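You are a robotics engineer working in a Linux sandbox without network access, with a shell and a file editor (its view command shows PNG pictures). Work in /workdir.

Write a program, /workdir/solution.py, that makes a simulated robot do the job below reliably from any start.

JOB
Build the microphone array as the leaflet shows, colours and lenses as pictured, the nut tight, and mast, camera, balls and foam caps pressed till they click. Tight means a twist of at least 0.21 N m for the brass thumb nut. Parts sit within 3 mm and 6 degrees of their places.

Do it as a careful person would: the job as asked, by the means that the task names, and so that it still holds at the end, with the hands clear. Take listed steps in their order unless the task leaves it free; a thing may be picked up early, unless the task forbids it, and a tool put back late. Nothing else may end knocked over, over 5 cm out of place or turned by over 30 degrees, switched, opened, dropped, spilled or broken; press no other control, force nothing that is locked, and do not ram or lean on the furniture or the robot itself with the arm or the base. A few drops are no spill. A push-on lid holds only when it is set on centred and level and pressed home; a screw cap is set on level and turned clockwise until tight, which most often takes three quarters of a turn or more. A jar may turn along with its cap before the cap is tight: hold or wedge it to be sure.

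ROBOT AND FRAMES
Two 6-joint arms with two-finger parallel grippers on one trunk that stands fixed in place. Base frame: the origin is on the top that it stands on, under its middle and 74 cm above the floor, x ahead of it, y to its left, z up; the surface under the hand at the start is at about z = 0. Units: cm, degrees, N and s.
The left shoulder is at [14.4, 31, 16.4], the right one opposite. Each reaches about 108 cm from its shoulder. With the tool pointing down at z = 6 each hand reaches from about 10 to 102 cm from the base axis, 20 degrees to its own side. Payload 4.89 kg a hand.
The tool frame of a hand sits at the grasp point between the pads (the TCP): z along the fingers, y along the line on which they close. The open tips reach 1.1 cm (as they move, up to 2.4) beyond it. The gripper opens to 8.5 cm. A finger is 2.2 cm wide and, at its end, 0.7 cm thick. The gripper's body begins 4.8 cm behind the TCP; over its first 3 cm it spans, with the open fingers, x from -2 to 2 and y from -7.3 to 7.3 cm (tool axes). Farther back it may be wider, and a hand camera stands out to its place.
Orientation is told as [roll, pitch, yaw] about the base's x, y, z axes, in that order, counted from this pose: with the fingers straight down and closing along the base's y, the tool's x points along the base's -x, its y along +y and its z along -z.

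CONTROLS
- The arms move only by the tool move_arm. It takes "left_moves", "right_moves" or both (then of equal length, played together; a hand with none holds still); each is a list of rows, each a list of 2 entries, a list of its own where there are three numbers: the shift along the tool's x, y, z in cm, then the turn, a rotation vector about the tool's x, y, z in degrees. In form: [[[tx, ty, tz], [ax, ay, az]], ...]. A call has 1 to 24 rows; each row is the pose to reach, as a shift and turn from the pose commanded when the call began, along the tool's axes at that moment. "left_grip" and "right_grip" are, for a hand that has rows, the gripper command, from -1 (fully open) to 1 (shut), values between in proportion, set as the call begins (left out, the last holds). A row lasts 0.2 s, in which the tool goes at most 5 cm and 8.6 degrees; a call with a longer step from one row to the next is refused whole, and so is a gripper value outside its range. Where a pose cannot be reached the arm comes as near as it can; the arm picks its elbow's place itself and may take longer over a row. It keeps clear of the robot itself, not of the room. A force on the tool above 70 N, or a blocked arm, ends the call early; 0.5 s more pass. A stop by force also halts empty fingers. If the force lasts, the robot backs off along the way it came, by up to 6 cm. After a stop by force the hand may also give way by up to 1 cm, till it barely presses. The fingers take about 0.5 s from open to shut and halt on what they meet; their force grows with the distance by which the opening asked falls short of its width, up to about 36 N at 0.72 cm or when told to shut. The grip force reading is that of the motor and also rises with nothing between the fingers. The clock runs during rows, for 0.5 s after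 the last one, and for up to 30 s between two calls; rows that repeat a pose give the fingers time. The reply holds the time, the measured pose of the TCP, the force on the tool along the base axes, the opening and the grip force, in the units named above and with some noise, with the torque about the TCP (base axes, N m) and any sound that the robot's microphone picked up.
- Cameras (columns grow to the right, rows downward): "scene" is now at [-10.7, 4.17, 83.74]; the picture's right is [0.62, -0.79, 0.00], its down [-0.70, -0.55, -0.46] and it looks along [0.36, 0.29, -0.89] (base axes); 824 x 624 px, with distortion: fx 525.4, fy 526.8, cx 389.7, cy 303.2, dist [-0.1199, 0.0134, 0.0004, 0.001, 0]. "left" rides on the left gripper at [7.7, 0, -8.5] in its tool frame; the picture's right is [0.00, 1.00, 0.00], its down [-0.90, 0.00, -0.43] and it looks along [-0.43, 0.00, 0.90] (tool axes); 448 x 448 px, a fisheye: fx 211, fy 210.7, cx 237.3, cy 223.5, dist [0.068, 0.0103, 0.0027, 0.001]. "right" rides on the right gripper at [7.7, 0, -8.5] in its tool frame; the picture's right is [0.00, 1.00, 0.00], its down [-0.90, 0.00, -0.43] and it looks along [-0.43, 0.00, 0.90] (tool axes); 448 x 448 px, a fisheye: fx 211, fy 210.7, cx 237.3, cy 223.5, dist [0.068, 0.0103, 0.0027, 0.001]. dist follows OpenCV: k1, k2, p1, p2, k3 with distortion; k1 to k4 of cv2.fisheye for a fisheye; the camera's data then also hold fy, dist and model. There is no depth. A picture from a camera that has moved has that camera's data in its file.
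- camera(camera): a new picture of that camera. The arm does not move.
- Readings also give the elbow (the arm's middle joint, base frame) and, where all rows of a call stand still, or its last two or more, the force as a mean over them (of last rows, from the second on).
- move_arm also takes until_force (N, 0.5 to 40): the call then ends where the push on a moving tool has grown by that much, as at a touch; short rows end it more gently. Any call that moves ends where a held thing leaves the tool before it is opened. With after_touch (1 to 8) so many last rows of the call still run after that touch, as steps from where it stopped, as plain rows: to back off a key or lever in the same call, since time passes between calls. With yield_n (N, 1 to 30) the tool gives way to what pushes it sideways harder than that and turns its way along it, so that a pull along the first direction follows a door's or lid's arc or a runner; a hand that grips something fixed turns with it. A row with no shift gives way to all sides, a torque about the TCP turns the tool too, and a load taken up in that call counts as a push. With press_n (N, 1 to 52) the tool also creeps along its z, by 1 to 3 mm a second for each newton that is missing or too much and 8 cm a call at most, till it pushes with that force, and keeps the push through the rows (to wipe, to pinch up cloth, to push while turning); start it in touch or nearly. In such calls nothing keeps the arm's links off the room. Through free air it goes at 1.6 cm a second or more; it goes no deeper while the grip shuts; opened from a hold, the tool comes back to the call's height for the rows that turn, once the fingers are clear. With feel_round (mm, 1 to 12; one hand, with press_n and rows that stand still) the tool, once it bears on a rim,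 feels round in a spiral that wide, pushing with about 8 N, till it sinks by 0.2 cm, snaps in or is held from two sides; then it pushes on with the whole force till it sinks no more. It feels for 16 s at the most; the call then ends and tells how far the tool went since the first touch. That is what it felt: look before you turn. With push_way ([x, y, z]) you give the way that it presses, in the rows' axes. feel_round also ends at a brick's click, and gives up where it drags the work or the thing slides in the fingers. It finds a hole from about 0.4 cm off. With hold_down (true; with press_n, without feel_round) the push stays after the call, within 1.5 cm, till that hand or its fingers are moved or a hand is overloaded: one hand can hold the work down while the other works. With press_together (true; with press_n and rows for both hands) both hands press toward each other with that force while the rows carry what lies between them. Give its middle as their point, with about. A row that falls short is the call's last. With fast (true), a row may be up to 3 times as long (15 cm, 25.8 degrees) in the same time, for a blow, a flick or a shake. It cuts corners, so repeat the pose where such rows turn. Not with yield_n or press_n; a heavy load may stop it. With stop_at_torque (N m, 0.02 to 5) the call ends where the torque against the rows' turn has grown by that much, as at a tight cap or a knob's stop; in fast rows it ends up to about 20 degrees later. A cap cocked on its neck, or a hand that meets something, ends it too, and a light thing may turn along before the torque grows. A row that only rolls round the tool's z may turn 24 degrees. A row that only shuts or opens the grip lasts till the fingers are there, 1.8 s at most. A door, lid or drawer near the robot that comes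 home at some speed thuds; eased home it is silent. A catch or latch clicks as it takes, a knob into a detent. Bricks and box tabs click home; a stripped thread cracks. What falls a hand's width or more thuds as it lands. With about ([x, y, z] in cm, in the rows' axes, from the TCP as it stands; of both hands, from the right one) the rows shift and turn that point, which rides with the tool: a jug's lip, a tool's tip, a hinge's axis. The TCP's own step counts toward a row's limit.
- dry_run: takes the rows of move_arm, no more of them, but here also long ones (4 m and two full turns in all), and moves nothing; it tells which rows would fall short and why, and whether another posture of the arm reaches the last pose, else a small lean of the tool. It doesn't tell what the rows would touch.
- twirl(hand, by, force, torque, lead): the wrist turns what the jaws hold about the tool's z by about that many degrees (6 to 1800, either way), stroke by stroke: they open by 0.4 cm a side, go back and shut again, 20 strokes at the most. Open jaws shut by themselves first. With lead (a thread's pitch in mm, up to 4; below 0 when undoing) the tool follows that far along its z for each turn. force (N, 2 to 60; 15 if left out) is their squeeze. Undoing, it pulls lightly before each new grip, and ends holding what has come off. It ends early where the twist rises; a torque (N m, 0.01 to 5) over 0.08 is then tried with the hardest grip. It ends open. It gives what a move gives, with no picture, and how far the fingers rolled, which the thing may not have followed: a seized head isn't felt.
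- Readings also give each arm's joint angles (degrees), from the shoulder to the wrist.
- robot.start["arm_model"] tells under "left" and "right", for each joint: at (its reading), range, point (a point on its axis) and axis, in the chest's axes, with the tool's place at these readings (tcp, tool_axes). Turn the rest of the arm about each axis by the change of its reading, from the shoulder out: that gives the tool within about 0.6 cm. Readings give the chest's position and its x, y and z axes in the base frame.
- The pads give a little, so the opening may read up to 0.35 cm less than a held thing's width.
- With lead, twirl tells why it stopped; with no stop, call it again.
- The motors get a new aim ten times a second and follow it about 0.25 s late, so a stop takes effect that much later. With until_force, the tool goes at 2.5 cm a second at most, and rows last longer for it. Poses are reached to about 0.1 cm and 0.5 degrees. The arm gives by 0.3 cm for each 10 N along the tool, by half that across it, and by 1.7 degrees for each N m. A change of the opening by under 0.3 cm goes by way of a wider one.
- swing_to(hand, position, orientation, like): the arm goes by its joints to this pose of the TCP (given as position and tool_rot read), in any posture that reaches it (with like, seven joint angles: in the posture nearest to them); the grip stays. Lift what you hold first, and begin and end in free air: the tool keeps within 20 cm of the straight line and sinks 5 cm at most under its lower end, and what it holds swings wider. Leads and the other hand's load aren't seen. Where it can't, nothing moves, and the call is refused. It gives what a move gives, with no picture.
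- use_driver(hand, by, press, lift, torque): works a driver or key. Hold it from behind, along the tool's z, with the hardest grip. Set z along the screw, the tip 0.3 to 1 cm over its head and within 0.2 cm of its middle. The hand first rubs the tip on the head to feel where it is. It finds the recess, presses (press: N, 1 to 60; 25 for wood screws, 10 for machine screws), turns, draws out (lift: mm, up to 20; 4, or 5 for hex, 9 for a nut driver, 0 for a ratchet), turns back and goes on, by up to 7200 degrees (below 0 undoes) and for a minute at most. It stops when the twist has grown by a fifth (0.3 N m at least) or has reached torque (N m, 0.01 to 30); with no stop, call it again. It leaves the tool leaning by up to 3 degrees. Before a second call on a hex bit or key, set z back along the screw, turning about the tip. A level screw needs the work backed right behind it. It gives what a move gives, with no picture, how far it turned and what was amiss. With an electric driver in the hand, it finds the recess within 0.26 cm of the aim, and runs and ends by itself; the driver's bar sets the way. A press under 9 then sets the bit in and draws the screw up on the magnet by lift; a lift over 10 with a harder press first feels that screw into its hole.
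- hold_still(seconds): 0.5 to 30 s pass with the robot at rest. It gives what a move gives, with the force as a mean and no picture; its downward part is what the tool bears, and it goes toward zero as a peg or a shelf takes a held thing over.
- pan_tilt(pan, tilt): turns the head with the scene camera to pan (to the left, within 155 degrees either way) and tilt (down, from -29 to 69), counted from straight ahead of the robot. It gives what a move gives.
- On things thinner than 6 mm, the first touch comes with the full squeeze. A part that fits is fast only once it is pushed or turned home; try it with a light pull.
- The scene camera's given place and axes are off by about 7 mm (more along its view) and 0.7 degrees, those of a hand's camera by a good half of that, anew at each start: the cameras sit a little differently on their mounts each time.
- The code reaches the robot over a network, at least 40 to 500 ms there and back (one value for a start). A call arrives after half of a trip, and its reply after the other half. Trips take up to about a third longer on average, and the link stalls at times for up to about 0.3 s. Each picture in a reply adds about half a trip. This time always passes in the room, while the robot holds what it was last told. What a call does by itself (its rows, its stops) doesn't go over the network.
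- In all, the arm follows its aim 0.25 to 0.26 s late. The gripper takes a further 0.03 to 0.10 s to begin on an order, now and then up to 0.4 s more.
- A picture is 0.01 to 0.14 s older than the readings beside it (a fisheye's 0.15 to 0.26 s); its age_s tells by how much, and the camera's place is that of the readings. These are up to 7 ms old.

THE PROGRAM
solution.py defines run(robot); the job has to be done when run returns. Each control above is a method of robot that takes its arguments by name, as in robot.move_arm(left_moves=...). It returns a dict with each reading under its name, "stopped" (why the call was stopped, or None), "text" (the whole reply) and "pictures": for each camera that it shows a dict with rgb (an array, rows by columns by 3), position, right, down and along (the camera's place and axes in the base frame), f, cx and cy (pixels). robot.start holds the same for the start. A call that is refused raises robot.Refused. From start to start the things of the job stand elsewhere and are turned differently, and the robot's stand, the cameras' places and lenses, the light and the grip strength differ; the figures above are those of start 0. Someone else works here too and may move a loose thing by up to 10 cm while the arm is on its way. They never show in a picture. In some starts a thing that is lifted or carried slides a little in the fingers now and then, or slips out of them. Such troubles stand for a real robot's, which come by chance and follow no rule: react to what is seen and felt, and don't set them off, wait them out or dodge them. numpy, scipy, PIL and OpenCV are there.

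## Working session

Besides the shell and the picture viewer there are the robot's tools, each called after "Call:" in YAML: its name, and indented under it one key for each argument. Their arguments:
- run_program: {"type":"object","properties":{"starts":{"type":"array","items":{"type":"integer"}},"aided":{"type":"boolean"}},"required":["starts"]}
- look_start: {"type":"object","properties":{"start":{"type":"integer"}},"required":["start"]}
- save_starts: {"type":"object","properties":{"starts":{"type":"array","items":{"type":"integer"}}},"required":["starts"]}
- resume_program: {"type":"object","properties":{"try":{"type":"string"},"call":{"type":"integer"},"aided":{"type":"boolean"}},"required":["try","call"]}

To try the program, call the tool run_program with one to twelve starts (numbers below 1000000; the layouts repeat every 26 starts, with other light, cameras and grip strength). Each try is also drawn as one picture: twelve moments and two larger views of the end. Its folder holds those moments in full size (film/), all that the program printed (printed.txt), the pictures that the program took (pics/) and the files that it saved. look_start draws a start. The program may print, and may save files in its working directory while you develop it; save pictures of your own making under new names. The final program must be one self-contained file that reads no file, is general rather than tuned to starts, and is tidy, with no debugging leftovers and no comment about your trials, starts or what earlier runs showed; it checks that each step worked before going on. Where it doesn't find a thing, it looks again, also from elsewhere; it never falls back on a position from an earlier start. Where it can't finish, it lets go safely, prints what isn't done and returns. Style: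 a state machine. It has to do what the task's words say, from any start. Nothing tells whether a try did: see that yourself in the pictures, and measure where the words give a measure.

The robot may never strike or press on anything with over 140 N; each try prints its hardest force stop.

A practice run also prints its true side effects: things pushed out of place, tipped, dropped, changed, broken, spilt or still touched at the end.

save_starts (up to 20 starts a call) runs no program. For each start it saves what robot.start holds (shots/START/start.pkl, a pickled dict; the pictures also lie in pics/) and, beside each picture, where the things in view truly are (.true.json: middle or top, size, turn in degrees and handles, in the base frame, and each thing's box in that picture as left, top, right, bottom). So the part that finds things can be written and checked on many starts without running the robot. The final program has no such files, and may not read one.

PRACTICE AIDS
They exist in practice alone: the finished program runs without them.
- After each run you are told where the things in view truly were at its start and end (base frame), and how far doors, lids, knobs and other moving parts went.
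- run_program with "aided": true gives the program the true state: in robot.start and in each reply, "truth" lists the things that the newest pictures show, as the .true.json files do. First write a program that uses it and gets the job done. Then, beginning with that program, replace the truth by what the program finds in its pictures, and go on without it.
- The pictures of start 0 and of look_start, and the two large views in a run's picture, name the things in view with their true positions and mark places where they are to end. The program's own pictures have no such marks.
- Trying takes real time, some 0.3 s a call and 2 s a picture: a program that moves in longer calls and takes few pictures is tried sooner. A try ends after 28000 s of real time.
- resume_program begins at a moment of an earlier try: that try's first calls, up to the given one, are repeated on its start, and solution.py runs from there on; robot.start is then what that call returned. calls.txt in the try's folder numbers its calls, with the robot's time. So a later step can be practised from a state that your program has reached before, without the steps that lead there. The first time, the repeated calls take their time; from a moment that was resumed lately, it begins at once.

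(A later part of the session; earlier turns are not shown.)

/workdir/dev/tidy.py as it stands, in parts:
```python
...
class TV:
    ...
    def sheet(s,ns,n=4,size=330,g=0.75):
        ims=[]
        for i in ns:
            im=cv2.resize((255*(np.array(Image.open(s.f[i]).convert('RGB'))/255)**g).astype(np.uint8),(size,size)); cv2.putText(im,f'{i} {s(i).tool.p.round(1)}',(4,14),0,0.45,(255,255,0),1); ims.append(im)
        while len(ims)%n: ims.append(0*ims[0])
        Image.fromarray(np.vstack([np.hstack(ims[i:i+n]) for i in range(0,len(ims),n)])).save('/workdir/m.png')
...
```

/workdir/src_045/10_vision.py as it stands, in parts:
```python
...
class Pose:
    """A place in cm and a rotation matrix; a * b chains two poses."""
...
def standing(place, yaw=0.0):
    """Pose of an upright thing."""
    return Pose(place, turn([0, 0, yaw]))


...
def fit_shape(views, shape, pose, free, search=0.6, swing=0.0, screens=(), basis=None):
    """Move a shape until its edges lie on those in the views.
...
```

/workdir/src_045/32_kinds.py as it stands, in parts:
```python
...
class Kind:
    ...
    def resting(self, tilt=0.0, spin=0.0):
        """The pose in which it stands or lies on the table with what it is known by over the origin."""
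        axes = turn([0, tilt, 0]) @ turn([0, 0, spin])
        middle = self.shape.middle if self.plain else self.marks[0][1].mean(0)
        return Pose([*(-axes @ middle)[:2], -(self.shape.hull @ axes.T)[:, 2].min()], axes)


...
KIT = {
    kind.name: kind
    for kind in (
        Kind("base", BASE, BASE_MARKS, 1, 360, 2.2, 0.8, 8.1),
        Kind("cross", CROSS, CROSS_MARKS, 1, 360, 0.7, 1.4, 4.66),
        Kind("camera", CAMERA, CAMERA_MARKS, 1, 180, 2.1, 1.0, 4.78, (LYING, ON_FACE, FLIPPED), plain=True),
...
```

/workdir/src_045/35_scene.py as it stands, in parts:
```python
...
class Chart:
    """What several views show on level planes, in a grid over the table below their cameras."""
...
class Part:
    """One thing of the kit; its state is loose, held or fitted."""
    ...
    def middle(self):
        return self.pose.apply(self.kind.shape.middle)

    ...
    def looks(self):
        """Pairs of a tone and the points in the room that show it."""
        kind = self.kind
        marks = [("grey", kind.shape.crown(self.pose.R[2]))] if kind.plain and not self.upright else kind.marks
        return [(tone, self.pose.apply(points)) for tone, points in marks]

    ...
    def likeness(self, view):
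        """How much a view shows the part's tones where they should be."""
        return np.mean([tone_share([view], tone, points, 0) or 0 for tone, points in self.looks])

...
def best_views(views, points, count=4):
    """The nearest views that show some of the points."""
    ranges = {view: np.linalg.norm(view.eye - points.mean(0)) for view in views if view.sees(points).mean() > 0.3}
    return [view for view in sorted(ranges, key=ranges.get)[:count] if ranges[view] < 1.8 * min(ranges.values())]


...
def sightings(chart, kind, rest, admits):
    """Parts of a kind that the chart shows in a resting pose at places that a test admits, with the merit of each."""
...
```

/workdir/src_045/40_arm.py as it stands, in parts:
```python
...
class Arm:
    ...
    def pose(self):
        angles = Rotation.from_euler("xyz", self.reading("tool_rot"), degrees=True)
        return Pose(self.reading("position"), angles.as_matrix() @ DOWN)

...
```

View /workdir/m.png

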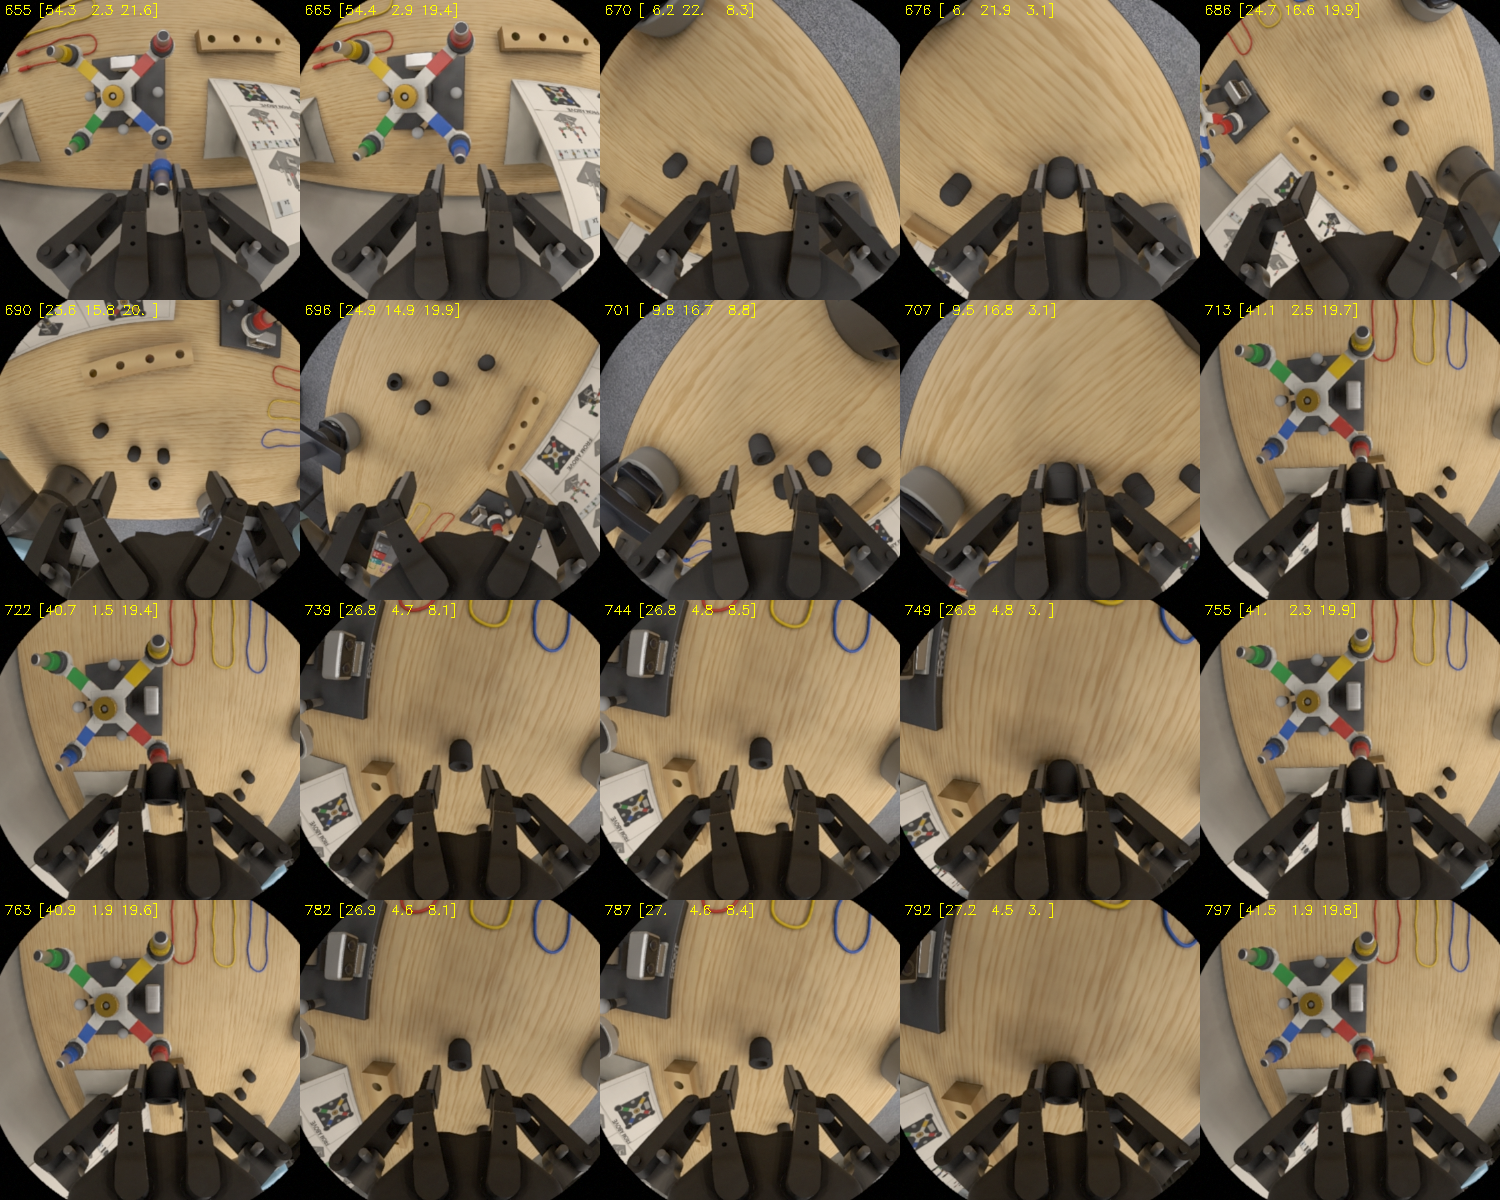

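```bash
cd /workdir && sed -n '/def ledges/,$p' src/35_scene.py | head -130; sed -n 198,228p src/50_build.py; sed -n 308,418p src/50_build.py; sed -n 457,515p src/50_build.py; sed -n 623,660p src/50_build.py
```

```text
    def ledges(self):
        """The things on which a fallen part may come to rest, by the height of their tops."""
        ledges = {
            CROSS_TOP: [block for cross in self.named("cross", "loose") for block in cross.blocks],
            PLATE_TOP: [base.blocks[0] for base in self.named("base", "fitted")],
            RACK_TOP: self.rack,
        }
        return {level: Room(blocks) for level, blocks in ledges.items() if blocks}

    def rests(self, kind):
        """The poses to look for: the one in which a kind is laid out, and all others if one of them may have fallen."""
        rests = [Pose(kind.foot * UP)]
        if kind in self.fallen and kind.name == "cross":
            rests.append(Pose(PROPPED * UP))
        elif kind in self.fallen and kind.tumbles:
            tumbled = [Pose()] + [kind.resting(*tumble) for tumble in kind.tumbles]
            rests += [rest.shifted(level * UP) for level in (0, *self.ledges()) for rest in tumbled]
        return rests

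    def taken(self, part):
        """The room in which a further part cannot lie; the rack is open to one that stands on its floor."""
        placed = [block for other in self.parts if other.state != "held" for block in other.blocks]
        return Room(self.pillars + self.leaflet + placed + ([] if part.pose.p[2] == RACK_FLOOR else self.rack))

    def admits(self, part):
        """Whether a part's middle is in free room, and over a ledge if it is that high; it may bridge the cross's arms."""
        for level, ledge in self.ledges().items():
            beside = ledge.gaps(np.array([[*part.middle[:2], 0.6]])).min() > 1.5 * (level == CROSS_TOP)
            if part.kind.tumbles and abs(part.bottom - level) < 0.05 and beside:
                return False
        return self.taken(part).gaps(np.array([part.middle, [*part.middle[:2], part.bottom + 0.45]])).min() > 0.4

    def overlaps(self, part):
        """Whether a small part would reach well into other things."""
        return bool(part.kind.tumbles) and self.taken(part).gaps(part.pose.apply(part.kind.shape.hull)).min() < -0.55

    def in_plain_view(self, part, views):
        """Whether a part shows in the views that look down on it past all known things."""
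        (tone, marks), room = part.looks[0], self.taken(part)
        steep = [view for view in views if unit(view.eye - part.middle)[2] > 0.6]
        unscreened = [view for view in steep if room.gaps(np.linspace(marks.mean(0), view.eye, 60)[2:]).min() > 0.1]
        return (tone_share(unscreened, tone, marks, 0.3) or 0) > 0.35

    def trust(self, part):
        """The less, the more often a part was wrongly thought to be at this one's place."""
        alike = [other for other in self.mistaken if other.kind is part.kind]
        return 0.4 ** sum(np.linalg.norm(other.middle - part.middle) < 1.5 for other in alike)

    def find_leaflet(self, views):
        """Find the leaflet by its lower and side edges and block the room that it and its stand take up."""
        lean, along = Pose(axes=turn([0, 28, 0])), np.linspace(-20, 20, 11)
        terms = [
            (1.0, "grey", lean.apply(np.r_[lattice((0,), along, (0.8,)), lattice((0,), (-20.2, 20.2), (3, 6, 9, 12))])),
            (0.5, "wood", lattice((-1.2,), along, (0,))),
            (0.5, "wood", lean.apply(lattice((0,), (-22.5, 22.5), (0, 3, 6)))),
        ]
        peaks = Chart(views, 0.5).peaks(terms, np.arange(-60, 61, 2), 1.55, 10)
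        if peaks:
            sheet, stand = Block(lean * Pose([3.2, 0, 15]), (3.5, 21.3, 15)), Block(Pose([16, 0, 8]), (7, 21.3, 8))
            self.leaflet = [block.placed(peaks[0][1]) for block in (sheet, stand)]
        return bool(peaks)

    def chart_table(self, views):
        """Note, for a grid of spots, half the side of the largest square of bare table round each."""
        chart = Chart(views, 0.5)
        spots, bare = grid_points(chart.corner, chart.size, chart.cell), chart.layer("wood", 0) > 0.6
        for part in self.parts:
            bare |= np.linalg.norm(spots - part.pose.p, axis=-1) < part.kind.shape.reach / 2 + 1.5
        reach = ndimage.distance_transform_cdt(np.pad(bare, 1))[1:-1, 1:-1] * chart.cell
        self.free_table = spots[::3, ::3].reshape(-1, 3), reach[::3, ::3].ravel()

    def fence_off(self, spot):
        """Block the room of whatever stands to the right of the bare table round a spot."""
        spots, bare = self.free_table
        covered = spots[(bare == 0) & (np.abs(spots[:, 0] - spot[0]) < 3) & (spots[:, 1] < spot[1]), 1]
        edge = covered.max(initial=spot[1] - 30) + 1
        self.aside = [Block(Pose([x + 25, edge - 40, 0]), (25, 40, top)) for x, top in ((15, 7), (42, 16), (48, 28))]

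    def review(self, views):
        """Forget the loose parts that the views show to be gone, and look in them for all that are lacking."""
        for part in [part for part in self.parts if part.state == "loose"]:
            steep = [view for view in views if unit(view.eye - part.middle)[2] > 0.72]
            tone, marks = part.looks[0]
            share = tone_share(steep, tone, marks)
            if share is not None and share < 0.2 and tone_share(steep, "wood", marks) > 0.6:
                self.parts.remove(part)
        if not views or not self.lacking():
            return
        chart = Chart(views)
        for kinds in ([KIT["base"]], [KIT["cross"]], KIT.values()):
            wanted = [(kind, rest) for kind in kinds if kind in self.lacking() for rest in self.rests(kind)]
            found = [sighting for kind, rest in wanted for sighting in sightings(chart, kind, rest, self.admits)]
            for merit, part in sorted(found, key=lambda sighting: -sighting[0] * self.trust(sighting[1])):
                needed = part.kind in self.lacking() and merit > 0.15 * (part.kind in self.fallen)
                if needed and self.admits(part) and not self.overlaps(part) and self.in_plain_view(part, views):
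                    self.parts.append(part)
        self.place_rack()

    def place_rack(self):
        """Block the room of the rack, which runs along the microphones that stand in it."""
        feet = [part.pose.p for part in self.parts if part.state == "loose" and 0 < part.pose.p[2] == part.kind.foot]
        along = bearing(max((a - b for a in feet for b in feet), key=np.linalg.norm, default=UP))
        for foot in feet:
            if not any(np.linalg.norm((block.pose.p - foot)[:2]) < 1 for block in self.rack):
                self.rack.append(Block(standing([*foot[:2], RACK_TOP / 2], along), (2.9, 2.3, RACK_TOP / 2)))


        return self.choose

    def search(self):
        """Look for the part that is due, by turns close round the place where it was last known, wider, and everywhere."""
        scene, kind = self.scene, KIT[self.step.name]
        if self.searches >= MOST_SEARCHES:
            print(f"search: no {kind.name} can be found or reached")
            return None
        spread = (7, 16, None)[self.searches % 3] if self.lost_at is not None else None
        swing, self.searches, self.just_lost = 50 * self.searches, self.searches + 1, False
        if spread:
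            views = self.views_round(self.lost_at, spread, 20, swing)
            self.search_seat(views)
        else:
            views = self.survey(self.arm, swing) + self.survey(self.other(self.arm), swing)
        scene.review(views)
        if kind in scene.lacking() and kind not in scene.fallen and self.searches > 1:
            scene.fallen.add(kind)
            scene.review(views)
        return self.search if kind in scene.lacking() and self.searches < 2 else self.choose

    def search_seat(self, views):
        """Note the part that is due if it has come to rest on its way into its seat."""
        kind = KIT[self.step.name]
        if views and self.gripped and self.step.guide and kind in self.scene.lacking():
            poses = [self.seats()[0].shifted(height * UP) for height in np.arange(0, self.step.entry + 0.3, 0.5)]
            fits = [fit_shape(views, kind.shape, pose, (0, 1, 2), 0.3, 0, self.screens(None)) for pose in poses]
            fit = max(fits, key=lambda fit: fit.support)
            part = Part(kind, fit.pose)
            if fit.support > 0.6 and max(part.likeness(view) for view in views) > 0.5:
                self.scene.parts.append(part)
    def choose(self):
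        """Choose the part and the arm for the step that is due."""
        if not self.steps:
            return None
        if self.work_lost:
            return self.find_work
        if self.gripped >= MOST_GRIPS:
            print(f"choose: the {self.step.name} has been taken too often")
            return None
        options = []
        for leans in (LEANS[:1], LEANS):
            for part, arm in itertools.product(self.scene.named(self.step.name, "loose"), (self.left, self.right)):
                found = grips(part, self.surroundings(arm, part, self.park_for(arm)), leans)
                penalty = 1.5 * (arm is not self.nearer_arm(part)) + 4 * self.failed.count((part, arm))
                options += [(grip.cost + penalty, part, arm) for grip in found[:1]]
            if options and min(option[0] for option in options) < 1.0:
                break
        if not options:
            return self.search
        _, self.part, arm = min(options, key=lambda option: option[0])
        self.take_over(arm)
        return self.approach

    def hover(self, grip):
        """The pose over a grip at which the fingertips are well above the part."""
        entry = grip.way_in[0]
        tips = entry.apply([0, 0, tip_reach(grip.opening)])[2]
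        return entry.shifted(max(self.part.top + 2.6 - tips, 4.0 if self.part.kind.shape.reach > 15 else 0) * UP)

    def approach(self):
        """Go over the part with the best grip that also lets it be put in place."""
        arm, part = self.arm, self.part
        surroundings = self.surroundings(arm, part)
        found = grips(part, surroundings, LEANS[:1])
        if not found or found[0].cost > 0.8 or self.troubles:
            found = grips(part, surroundings, LEANS)
        reachable = functools.cache(lambda grip: arm.can_reach(grip.way_in))
        self.perches = self.find_perches(surroundings)
        for self.target in ("perch", "seat", "table") if self.perches else ("seat", "table"):
            for grip in filter(reachable, (grip for grip in found[:80] if self.target != "seat" or grip.use == "fit")):
                fits = self.placings(grip, grip.tool.inverse() * part.pose, self.target)
                if fits and self.travel(arm, self.hover(grip), grip.opening, grip.way_in):
                    self.grip = grip
                    return self.sight
        self.failed.append((part, arm))
        raise Trouble(f"there is no way to take the {part.kind.name}")

    def sight(self):
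        """Look at the part from close by and correct the grip; plan anew if things have moved."""
        arm, part, kind = self.arm, self.part, self.part.kind
        view, known = arm.look(), set(self.scene.parts)
        fit = fit_shape([view], kind.shape, part.pose, part.free, 0.5, 6)
        if kind.name == "camera" and kind in self.scene.fallen:
            other = fit_shape([view], kind.shape, part.overturned, part.free, 0.8, 6)
            if other.support > max(0.48, fit.support):
                part.pose = other.pose
                raise Trouble("the camera lies the other way round")
        seen = Part(kind, fit.pose)
        leeway = (0.17 if kind.name == "camera" else 0.05) * seen.likeness(view)
        if fit.support < 0.52 - leeway or not seen.shows_in(view):
            self.lose(part.middle, mistaken=True)
            raise Trouble(f"the {kind.name} is not where it was")
        change = fit.pose * part.pose.inverse()
        part.pose = fit.pose
        self.scene.review([view])
        self.grip.tool = change * self.grip.tool
        if set(self.scene.parts) != known or self.surroundings(arm, part).gaps(self.grip.tool, self.grip.opening).min() < 0:
            raise Trouble(f"things near the {kind.name} have moved")
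        return self.take

    def lose(self, place, mistaken=False):
        """Forget the part in hand or in view; it is to be looked for round a place, and further afield after mistakes."""
        self.scene.parts.remove(self.part)
        if self.gripped:
            self.scene.fallen.add(self.part.kind)
        if mistaken:
            self.scene.mistaken.append(self.part)
        else:
            self.searches = 0
        self.hold, self.lost_at, self.just_lost = None, place, True

    def take(self):
        """Come down, close the fingers and measure how the part sits in them."""
        arm, part, grip, kind = self.arm, self.part, self.grip, self.part.kind
        self.gripped += 1
        arm.sounds.clear()
        arm.align(self.hover(grip), 0.2)
        met = any(arm.go(pose, 0.5, until_force=6) for pose in grip.way_in)
        if not met:
            arm.align(grip.tool, 0.15)
            arm.set_opening(0)
            if grip.use == "shift" and arm.opening > 1.0:
                grip.width = arm.opening
        if met or not -0.6 < arm.opening - grip.width < 0.35:
            arm.set_opening(grip.opening)
            self.lose(part.middle, mistaken=True)
            raise Trouble(f"the fingers did not get hold of the {kind.name}")
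        view, level = arm.look(), standing(grip.tool.p, grip.tool.yaw)
        squeezed = (level.inverse() * arm.pose).p[1] * level.R[:, 1]
        part.pose = part.pose.nudged(np.r_[squeezed, wrap(arm.pose.yaw - level.yaw) * UP])
        if kind.name == "camera" and part.upright and grip.width == kind.width:
            part.pose = face_forward([view], part.pose)
        if kind.name == "ball" and not part.upright and self.rolled_to_edge(view):
            arm.set_opening(grip.opening)
            self.lose(part.middle)
            raise Trouble("the ball has rolled to the edge of the pads")
        fit = fit_shape([view], kind.shape, part.pose, (0,), 0.25, basis=level.R)
        self.hold = arm.pose.inverse() * (fit.pose if fit.support > 0.4 else part.pose)
        part.state = "held"
        return self.lift

    def set_down(self):
        """Put the part on the table and let go of it; look for it anew unless it is clear how it stands."""
        arm, part = self.arm, self.part
        self.lower()
        facing_unknown = part.kind.name == "camera" and not part.upright
        part.pose = Pose([*(arm.pose * self.hold).p[:2], self.seat.p[2]], self.seat.R)
        self.let_go()
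        if facing_unknown or not part.upright:
            self.shifted_to.append(part.middle)
            self.lose(part.middle)
            return self.search
        fit = fit_shape([arm.look()], part.kind.shape, part.pose, part.free, 0.6, 4)
        if fit.support < 0.45:
            self.lose(part.middle)
            raise Trouble(f"the {part.kind.name} does not stand where it was put")
        part.pose = fit.pose
        return self.next_step if part.kind.name == "base" else self.choose

    def lower(self):
        """Go straight down until the table bears the held part."""
        arm = self.arm
        height = (arm.pose * self.hold).apply(self.part.kind.shape.hull)[:, 2].min()
        if self.part.kind.name != "base":
            arm.go(arm.pose.shifted(-(height + 1.5) * UP), 0.2, until_force=3)
            return
        arm.rise(-height, 0.3)
        for _ in range(8):
            arm.rest()
            if arm.force[2] > -2:
                break
            arm.rise(min(-0.15, GIVE * arm.force[2]), 0.15)

    def let_go(self):
        arm, part = self.arm, self.part
        arm.ease()
        arm.set_opening(self.grip.release)
        self.hold, part.state = None, "loose"
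        arm.rise(max(part.top + 2.2 - arm.tips[2], 3.0), 1.0)

    def screens(self, without):
        shown = [(part.kind.shape, part.pose) for part in self.scene.parts if part.state == "fitted" and part is not without]
        return shown + ([(self.part.kind.shape, self.arm.pose * self.hold)] if self.hold else [])

    def measure_hold(self, view):
        """Find out how the part has slid across or along the fingers; the wide cross may also have tipped."""
        arm, kind = self.arm, self.part.kind
        held = arm.pose * self.hold
        pinch = standing(held.apply(kind.pinch * UP), arm.pose.yaw)
        if kind.name == "cross":
            tips = (pinch * Pose(axes=turn([0, angle, 0])) * pinch.inverse() for angle in sorted(range(-72, 73, 3), key=abs))
            tipped = max((tip * held for tip in tips), key=lambda pose: Part(kind, pose).likeness(view))
            guesses = itertools.product((held, tipped), ((0, 4), (2, 4)))
            fits = [fit_shape([view], kind.shape, pose, free, 0.8, 3, basis=pinch.R) for pose, free in guesses]
            held = max(fits, key=lambda fit: fit.support).pose
            held = fit_shape([view], kind.shape, held, (0, 2, 4), 0, basis=pinch.R).pose
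        else:
            sags = np.arange(-1.2 if self.misses % 2 else -0.2, np.clip(Part(kind, held).top - arm.tips[2], 0.5, 2.6), 0.1)
            held = find_slide(view, kind.shape, held, sags, pinch.R[:, 0])
        self.hold = arm.pose.inverse() * held
    # ------------------------------------------------------------ trouble and the end

    def recover(self):
        """Get clear, by turns upward and back along the fingers, then go on from what is still known."""
        arm = self.arm
        arm.rest()
        if self.hold is not None and arm.opening < EMPTY:
            self.lose(arm.pose.p)
        if self.hold is not None:
            if self.seat is not None and np.linalg.norm(((arm.pose * self.hold).p - self.seat.p)[:2]) < 1.5:
                arm.rise(max(0, self.step.entry + 2.0 - self.height()), 0.4)
            self.target = "table"
            return self.carry
        way_out = UP if self.troubles % 2 else -arm.pose.R[:, 2]
        arm.go(arm.pose.shifted(np.clip(14 - arm.pose.p[2], 0, 6) * way_out), 1.0)
        if not self.scene.parts:
            return self.get_bearings if self.station is None else self.take_stock
        return self.search if self.just_lost else self.choose

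    def finish(self):
        """Put down what is still held, take the hands away and tell what is not done."""
        try:
            if self.hold is not None:
                self.lower()
                self.part.pose = self.arm.pose * self.hold
                self.let_go()
            for arm in (self.arm, self.other(self.arm)):
                self.park(arm, PARKS[arm.side][0])
        except (Trouble, self.robot.Refused) as trouble:
            print(f"finish: {trouble}")
        self.left_undone += [f"fitting the {step.name}" for step in self.steps]
        if self.left_undone:
            print("Not done:", ", ".join(self.left_undone))


def run(robot):
    Builder(robot).run()
```

```bash
cd /workdir && grep -n -i "cap" src/32_kinds.py src/30_shapes.py src/35_scene.py src/45_plan.py; sed -n '1,/^class Scene/p' src/35_scene.py | tail -130
```

```text
src/32_kinds.py:37:CAP_MARKS = [("black", np.r_[circle(0.95, 1.2), circle(0.95, 2.5)])]
src/32_kinds.py:55:        Kind("cap", CAP, CAP_MARKS, 4, 0, 1.6, 0.8, 2.9, (LYING,)),
src/32_kinds.py:86:    *(Step("cap", "cross", Pose([*at, 3.2]), "cross", 2.0, clicks=True) for at in RINGS.values()),
src/30_shapes.py:36:CAP = Shape([rod(2.82, 0, 2.33), Sphere(1.42, 2.33)], spacing=0.15)

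    def likeness(self, view):
        """How much a view shows the part's tones where they should be."""
        return np.mean([tone_share([view], tone, points, 0) or 0 for tone, points in self.looks])

    def shows_in(self, view, most_wood=0.3):
        """Whether a view shows the part's tone, or at least not the table's, where the part should be."""
        tone, points = self.looks[0]
        own, wood = (tone_share([view], name, points, 0.3) for name in (tone, "wood"))
        return own is not None and (own > 0.5 or wood < most_wood)


def tone_share(views, tone, points, least=0.6):
    """How much the points show a tone in the views that see enough of them, or None if no view does."""
    shares = []
    for view in views:
        seen = view.sees(points)
        if seen.mean() > least:
            shares.append(view.tone_at(tone, points[seen]).mean())
    return float(np.mean(shares)) if shares else None


def best_views(views, points, count=4):
    """The nearest views that show some of the points."""
    ranges = {view: np.linalg.norm(view.eye - points.mean(0)) for view in views if view.sees(points).mean() > 0.3}
    return [view for view in sorted(ranges, key=ranges.get)[:count] if ranges[view] < 1.8 * min(ranges.values())]


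def propped_fit(views, kind, level):
    """Fit a wide part that may rest aslant on other things, near a level pose."""

    def unlikeness(changes):
        axes, score = turn(changes[3:].T) @ level.R, 0.0
        for (tone, points), view in itertools.product(kind.marks, views):
            placed = np.einsum("nij,mj->nmi", axes, points) + (level.p + changes[:3].T)[:, None]
            score -= np.sqrt(len(points)) * view.sample(view.tones[tone] & view.clear, view.project(placed)).mean(1)
        return score

    bounds = [(-limit, limit) for limit in (3, 3, 4, 36, 36, 15)]
    best = optimize.differential_evolution(unlikeness, bounds, seed=0, polish=False, updating="deferred", vectorized=True)
    return fit_shape(views, kind.shape, level.nudged(best.x), ANY_WAY, 0)


def settle(views, guess, place, rest):
    """The best fit of a part that was sighted at a place in a resting pose."""
    kind, near = guess.kind, best_views(views, guess.looks[0][1])
    if kind.name == "cross" and rest.p[2] == PROPPED:
        return propped_fit(near, kind, guess.pose)
    swing = 15 if guess.lying else 45 if kind.period == 90 else yaw_step(kind) * bool(kind.period)
    poses = [place * standing((0, 0, 0), yaw) * rest for yaw in range(0, 360 if guess.lying else 1, 30)]
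    fit = max((fit_shape(near, kind.shape, pose, guess.free, 0.5, swing) for pose in poses), key=lambda fit: fit.support)
    if kind.name == "camera" and guess.upright:
        facing = face_forward(best_views(views, guess.looks[0][1], 12), fit.pose)
        fit = fit_shape(near, kind.shape, facing, SLIDE_TURN, 0.2)
    return fit


def yaw_step(kind):
    return min(15, 70 / kind.shape.reach)


def sightings(chart, kind, rest, admits):
    """Parts of a kind that the chart shows in a resting pose at places that a test admits, with the merit of each."""
    model = Part(kind, rest)
    (tone, marks), looks = model.looks[0], model.looks
    grown = (rest.apply(kind.shape.hull)[:, None] + circle(0.65, 0, 12)).reshape(-1, 3)
    outline = around(cv2.convexHull(grown[:, :2].astype(np.float32))[:, 0], 0.1)
    outline = outline[np.linspace(0, len(outline), 20, endpoint=False).astype(int)]
    outline = np.c_[outline, np.full(len(outline), marks[:, 2].mean() - 0.3)]
    terms = [(1 / len(looks), *look) for look in looks] + [(-1, tone, outline)]
    peaks = chart.peaks(terms, np.arange(0, 360 if model.lying else kind.period or 1, yaw_step(kind)), 0.4, 1.2)
    peaks = (peak for peak in peaks if in_work_area(peak[1].p) and admits(Part(kind, peak[1] * rest)))
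    found = []
    for score, place in itertools.islice(peaks, 2 * kind.count + 4):
        views = best_views(chart.views, place.apply(marks))
        if views and (model.bottom > 0.7 or (tone_share(views, "wood", place.apply(outline), 0.3) or 0) > 0.35):
            fit = settle(chart.views, Part(kind, place * rest), place, rest)
            steepness = max(unit(view.eye - place.p)[2] for view in views)
            if fit.support > 0.45 and score * fit.support > 0.28:
                found.append((score * (fit.support * steepness) ** 2, Part(kind, fit.pose)))
    return found


def face_forward(views, pose):
    """The stereo camera's pose, turned about if the best view of its sides shows the black front on the other one."""
    middle = pose.apply(CAMERA.middle)
    view = max(views, key=lambda view: abs((view.eye - middle) @ pose.R[:, 1]) / np.sum((view.eye - middle) ** 2))
    side = np.sign(pose.inverse().apply(view.eye)[1])
    face = pose.apply(lattice(np.linspace(-1.7, 1.7, 15), (1.12 * side,), np.linspace(1.5, 2.7, 5)))
    black = view.tone_at("unlit", face).mean() > 0.3
    return pose * standing((0, 0, 0), 0 if black == (side < 0) else 180)


def in_work_area(point):
    return bool(np.all((point[:2] > WORK_AREA[0]) & (point[:2] < WORK_AREA[1])))


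class Room:
    """Blocks that things and hands have to keep clear of."""

    def __init__(self, blocks):
        self.places = np.array([block.pose.p for block in blocks])
        self.axes = np.array([block.pose.R.T for block in blocks])
        self.halves = np.array([block.half for block in blocks], float)
        self.radii = np.array([block.radius for block in blocks])
        self.bounds = np.linalg.norm(self.halves, axis=1) + self.radii

    def gaps(self, points, radii=0.0):
        """The distance from each block to the nearest of the balls, counted up to FAR."""
        middle = points.mean(0)
        spread = (np.linalg.norm(points - middle, axis=1) + radii).max()
        near = np.linalg.norm(self.places - middle, axis=1) < self.bounds + spread + FAR
        local = (self.axes[near].reshape(-1, 3) @ points.T).reshape(-1, 3, len(points))
        local -= self.axes[near] @ self.places[near, :, None]
        x, y, z = np.moveaxis(np.abs(local) - self.halves[near, :, None], 1, 0)
        across = corner_distance(x, y) - self.radii[near, None]
        gaps = np.full(len(near), FAR)
        gaps[near] = np.minimum((corner_distance(across, z) - radii).min(1), FAR)
        return gaps


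def corner_distance(first, second):
    return np.sqrt(np.maximum(first, 0) ** 2 + np.maximum(second, 0) ** 2) + np.minimum(np.maximum(first, second), 0)


def column(place, radius, height):
    return Block(Pose([*place[:2], height / 2]), (0, 0, height / 2), radius)


class Scene:
```

```bash
cd /workdir && cat dev/use.py; sed -n '/^class Part/,/def likeness/p' src/35_scene.py; sed -n 1,34p src/32_kinds.py; sed -n '/^def fit_shape/,/^def [a-z_]*(/p' src/30_shapes.py; sed -n 28,50p src/50_build.py; cat > /tmp/v.py <<'E'
from dev.tidy import *
t=TV('045_start191')
kind=KIT['cap']
views=[t(n) for n in (686,690,696)]
chart=Chart(views)
for rest in [Pose()]+[kind.resting(*x) for x in kind.tumbles]:
    for m,p in sightings(chart,kind,rest,lambda p:True):
        near=best_views(views,p.looks[0][1])
        print('lying' if p.lying else 'stand',round(m,3),p.middle.round(1),round(fit_shape(near,kind.shape,p.pose,p.free,0).support,2),[round(p.likeness(v),2) for v in views])
for n,c in ((670,(5.9,22.1)),(701,(9.6,16.8)),(744,(26.8,4.8)),(787,(27.2,4.5))):
    v=t(n,4.0)
    s=fit_shape([v],kind.shape,Pose([*c,0]),(0,1),0.5,6)
    rest=kind.resting(*kind.tumbles[0])
    g=Part(kind,rest)
    l=max((fit_shape([v],kind.shape,standing((*c,0),y)*rest,g.free,0.8,15) for y in range(0,360,30)),key=lambda f:f.support)
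    print(n,round(s.support,2),round(l.support,2),Part(kind,l.pose).middle.round(1),l.pose.R[:,2].round(2))
E
time PYTHONPATH=$PYTHONPATH:/workdir OMP_NUM_THREADS=1 timeout 200 python3 /tmp/v.py
```

```text
import sys,glob,pickle,json,time
sys.path.insert(0,'/workdir')
for f in sorted(glob.glob('/workdir/src/*.py')): exec(compile(open(f).read(),f,'exec'))
from dev.show import mont
np.set_printoptions(precision=2,suppress=True,linewidth=200)
def oldviews(run,idx,mount=np.zeros(6)):
    log=pickle.load(open(glob.glob(f'/workdir/runs/{run:03d}_*/log.pkl')[0],'rb'))
    if idx is None: idx=range(len(log))
    return [View(log[i][2],mount,Pose(*log[i][3]),log[i][4]) for i in idx]
def overlay(v,items,centre=None,r=45,size=448,g=0.7,flip=False,screens=()):
    if centre is None:
        sh,po=items[0]; centre=po.apply((sh.hull.min(0)+sh.hull.max(0))/2)
    c=v.project(centre); k=size/(2*r)
    M=np.array([[k,0,size/2-k*c[0]],[0,k,size/2-k*c[1]]])
    im=cv2.warpAffine(np.ascontiguousarray(v.picture['rgb']),M,(size,size),flags=cv2.INTER_CUBIC)
    im=(255*(im/255.)**g).astype(np.uint8)
    for sh,po in items:
        pr=Probes(v,sh,po,2,screens)
        for u in pr.pixels@M[:,:2].T+M[:,2]: cv2.circle(im,(int(u[0]*4),int(u[1]*4)),5,(255,0,0),-1,cv2.LINE_AA,2)
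    return im[::-1,::-1] if flip else im
def views(run):
    out=[]
    with open(glob.glob(f'/workdir/runs/{run:03d}_*/views.pkl' if isinstance(run,int) else f'/workdir/runs/{run[0]:03d}_start{run[1]}/views.pkl')[0],'rb') as f:
        while True:
            try: r=pickle.load(f)
            except EOFError: break
            out.append(r)
    return out
def mk(r,mount=None):
    p=dict(r['pic']); p['rgb']=cv2.imdecode(p['rgb'],1)
    v=View(p,r['mount'] if mount is None else mount,Pose(*r['tool']),r['opening']); v.rec=r; v.picture=p; return v
def raw(r,n=None,size=448):
    im=cv2.imdecode(r['pic']['rgb'],1)
    if size!=448: im=cv2.resize(im,(size,size),interpolation=cv2.INTER_AREA)
    if n is not None: cv2.putText(im,str(n),(2,16),0,0.55,(255,255,0),2)
    return im
def sheet(run,idx=None,n=6,size=300,g=0.75):
    V=views(run); idx=range(len(V)) if idx is None else idx
    mont([raw(V[i],i,size) for i in idx if i<len(V)],n,g=g)
def survey(n):
    run=16 if n in (0,1,8,11) else 20 if n<15 else 21
    V=views((run,n)); return V[:22] if run==16 else V
def parts(r): return [Part(KIT[k],Pose(p,R),s) for k,p,R,s in r['parts']]
def cur(r):
    p=parts(r)[r['part']]
    if r['hold']: p.pose=Pose(*r['tool'])*Pose(*r['hold'])
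    return p
def zoom(run,idx,r=60,size=320,n=5,dots=True,g=0.7):
    V=views(run); ims=[]
    for i in idx:
        v=mk(V[i]); p=cur(V[i]); im=overlay(v,[(p.kind.shape,p.pose)] if dots else [],p.middle,r=r,size=size,g=g).copy()
        cv2.putText(im,f"{i} {V[i]['state']}",(2,16),0,0.55,(0,255,255),2); ims.append(im)
    mont(ims,n)
class Part:
    """One thing of the kit; its state is loose, held or fitted."""

    kind: Kind
    pose: Pose
    state: str = "loose"

    @property
    def middle(self):
        return self.pose.apply(self.kind.shape.middle)

    @property
    def upright(self):
        return self.pose.tilt < 3

    @property
    def lying(self):
        return 3 <= self.pose.tilt < 135

    @property
    def free(self):
        """The ways in which a fit may move it on the table."""
        return SLIDE_TURN if self.kind.period or self.lying else SLIDE

    @property
    def looks(self):
        """Pairs of a tone and the points in the room that show it."""
        kind = self.kind
        marks = [("grey", kind.shape.crown(self.pose.R[2]))] if kind.plain and not self.upright else kind.marks
        return [(tone, self.pose.apply(points)) for tone, points in marks]

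    @property
    def blocks(self):
        return [block.placed(self.pose) for block in self.kind.shape.blocks]

    @property
    def top(self):
        return self.pose.apply(self.kind.shape.hull)[:, 2].max()

    @property
    def bottom(self):
        return self.pose.apply(self.kind.shape.hull)[:, 2].min()

    @property
    def overturned(self):
        """Its pose with top and bottom swapped."""
        middle = Pose(self.kind.shape.middle)
        return self.pose * middle * Pose(axes=DOWN) * middle.inverse()

    def likeness(self, view):
@dataclasses.dataclass(eq=False)
class Kind:
    """A sort of thing: how it looks and how it is gripped.

    marks pairs a tone with points of the thing that show it. period is the turn after which it
    looks the same, 0 if it is round. The fingers close on the point at the height pinch on its
    axis, and their tips go depth beyond that point. tumbles lists the tilts, each with a spin
    about its own axis, in which it may come to rest after a fall; a plain one then just looks grey.
    """

    name: str
    shape: Shape
    marks: list
    count: int = 1
    period: float = 0.0
    pinch: float = 0.0
    depth: float = 0.0
    width: float = 0.0
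    tumbles: tuple = ()
    foot: float = 0.0
    plain: bool = False

    def resting(self, tilt=0.0, spin=0.0):
        """The pose in which it stands or lies on the table with what it is known by over the origin."""
        axes = turn([0, tilt, 0]) @ turn([0, 0, spin])
        middle = self.shape.middle if self.plain else self.marks[0][1].mean(0)
        return Pose([*(-axes @ middle)[:2], -(self.shape.hull @ axes.T)[:, 2].min()], axes)


RACK_FLOOR, RACK_TOP, CAMERA_DEPTH, CROSS_ARM, CROSS_TOP = 0.6, 3.5, 2.25, 1.8, 0.8
LYING, ON_FACE, FLIPPED = (90, 0), (90, 90), (180, 0)
PLATE_RIM = around(lattice((-6.8, 6.8), (-6.8, 6.8), (PLATE_TOP,))[[0, 1, 3, 2]], 2.5)
BASE_MARKS = [("dark", PLATE_RIM), ("pale", lattice((-1.4, 1.4), (-6.1, -5), (1.65,)))]
CROSS_MARKS = [("pale", np.concatenate([circle(1.4, 0.8, 4, at) for at in ((0, 0), *RINGS.values())]))]
        self.target, self.perches, self.work_lost, self.left_undone = "seat", [], False, []
        self.begin_step()

    def begin_step(self):
        self.troubles = self.searches = self.gripped = self.misses = self.taken_back = 0
        self.failed, self.shifted_to, self.lost_at, self.just_lost = [], [], None, False

    def run(self):
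        state = self.get_bearings
        for _ in range(MOST_STATES):
            try:
                state = state()
            except (Trouble, self.robot.Refused) as trouble:
                print(f"{state.__name__}: {trouble}")
                self.troubles += 1
                state = self.recover if self.troubles < MOST_TROUBLES else None
            if state is None:
                break
        self.finish()

    # ------------------------------------------------------------ getting about

    @property
stand 0.704 [23.  28.1  1.9] 0.92 [np.float64(0.95), np.float64(0.9), np.float64(1.0)]
stand 0.683 [16.7 14.8  1.9] 0.91 [np.float64(0.98), np.float64(0.8), np.float64(1.0)]
stand 0.763 [17.4 21.3  1.9] 0.95 [np.float64(0.93), np.float64(0.86), np.float64(1.0)]
stand 0.209 [ 9.8 17.   1.9] 0.55 [np.float64(0.86), np.float64(0.72), np.float64(0.85)]
lying 0.238 [23.  27.5  1.4] 0.52 [np.float64(0.75), np.float64(0.49), np.float64(0.63)]
lying 0.258 [16.8 21.5  1.4] 0.54 [np.float64(0.72), np.float64(0.88), np.float64(0.67)]
lying 0.196 [16.1 14.8  1.4] 0.51 [np.float64(0.75), np.float64(0.88), np.float64(0.75)]
lying 0.17 [ 8.8 16.9  1.4] 0.5 [np.float64(0.5), np.float64(0.8), np.float64(0.77)]
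lying 0.091 [52.4  1.8  1.4] 0.58 [np.float64(0.69), np.float64(0.0), np.float64(0.0)]
lying 0.085 [51.6 -9.4  1.4] 0.69 [np.float64(1.0), np.float64(0.0), np.float64(0.0)]
670 0.9 0.55 [ 6.1 22.1  1.4] [-0.68 -0.74  0.  ]
701 0.52 0.7 [ 9.6 16.9  1.4] [-0.84  0.55  0.  ]
744 0.67 0.69 [26.7  4.9  1.4] [ 0.35 -0.94  0.  ]
787 0.67 0.7 [26.9  4.7  1.4] [ 0.37 -0.93  0.  ]
real	0m9.168s
user	0m7.119s
sys	0m0.350s
```

```bash
cd /workdir && cmp solution.py runs/045_start195/solution.py && echo "same as tested"; grep -nE "open\(|pickle|truth|imwrite|\.save|debug|DEV|trial|runs/" solution.py; grep -nE "^(import|from) " solution.py; grep -n "print(" solution.py; grep -L "Not done" runs/045_*/printed.txt | wc -l; cat > /tmp/v.py <<'E'
from dev.tidy import *
t=TV('045_start195')
ns=t.n[t.k+12:]
z={n:t(n).tool.p for n in ns}
i=next(i for i in range(len(ns)-2) if all(abs(z[ns[i+j]][2]-20)<0.25 for j in range(3)))
print(ns[i-3:i+9])
t.sheet(ns[i-3:i+9],n=4,size=320)
E
PYTHONPATH=$PYTHONPATH:/workdir OMP_NUM_THREADS=1 timeout 200 python3 /tmp/v.py
```

```text
same as tested
3:import dataclasses
4:import functools
5:import heapq
6:import itertools
8:import cv2
9:import numpy as np
10:from scipy import ndimage, optimize
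11:from scipy.spatial.transform import Rotation, Slerp
1586:                print(f"{state.__name__}: {trouble}")
1749:            print(f"search: no {kind.name} can be found or reached")
1860:            print(f"choose: the {self.step.name} has been taken too often")
2197:            print(f"finish: {trouble}")
2200:            print("Not done:", ", ".join(self.left_undone))
9
[241, 246, 252, 264, 269, 274, 280, 285, 291, 301, 307, 315]
```

View /workdir/m.png

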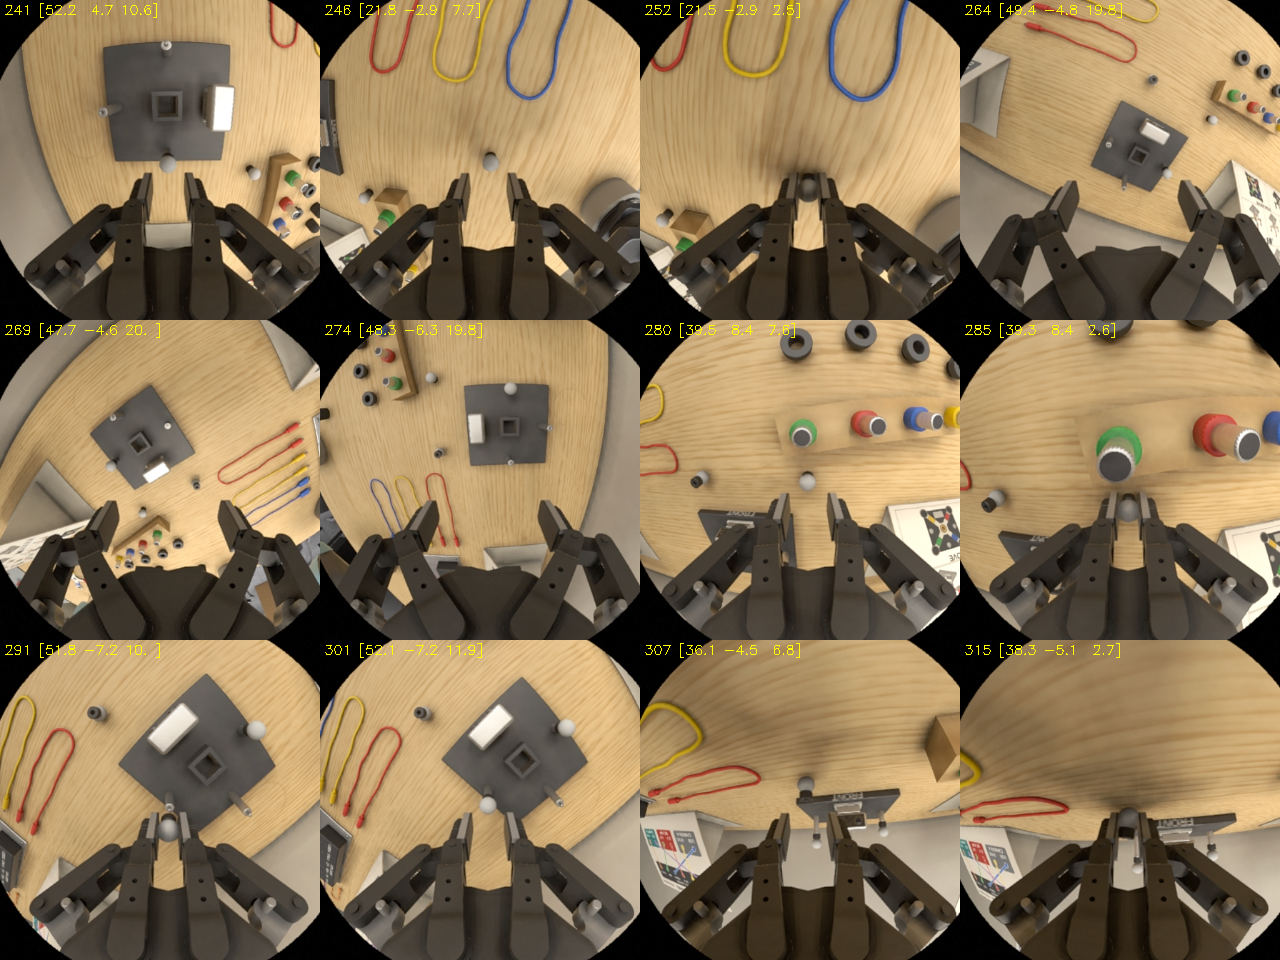

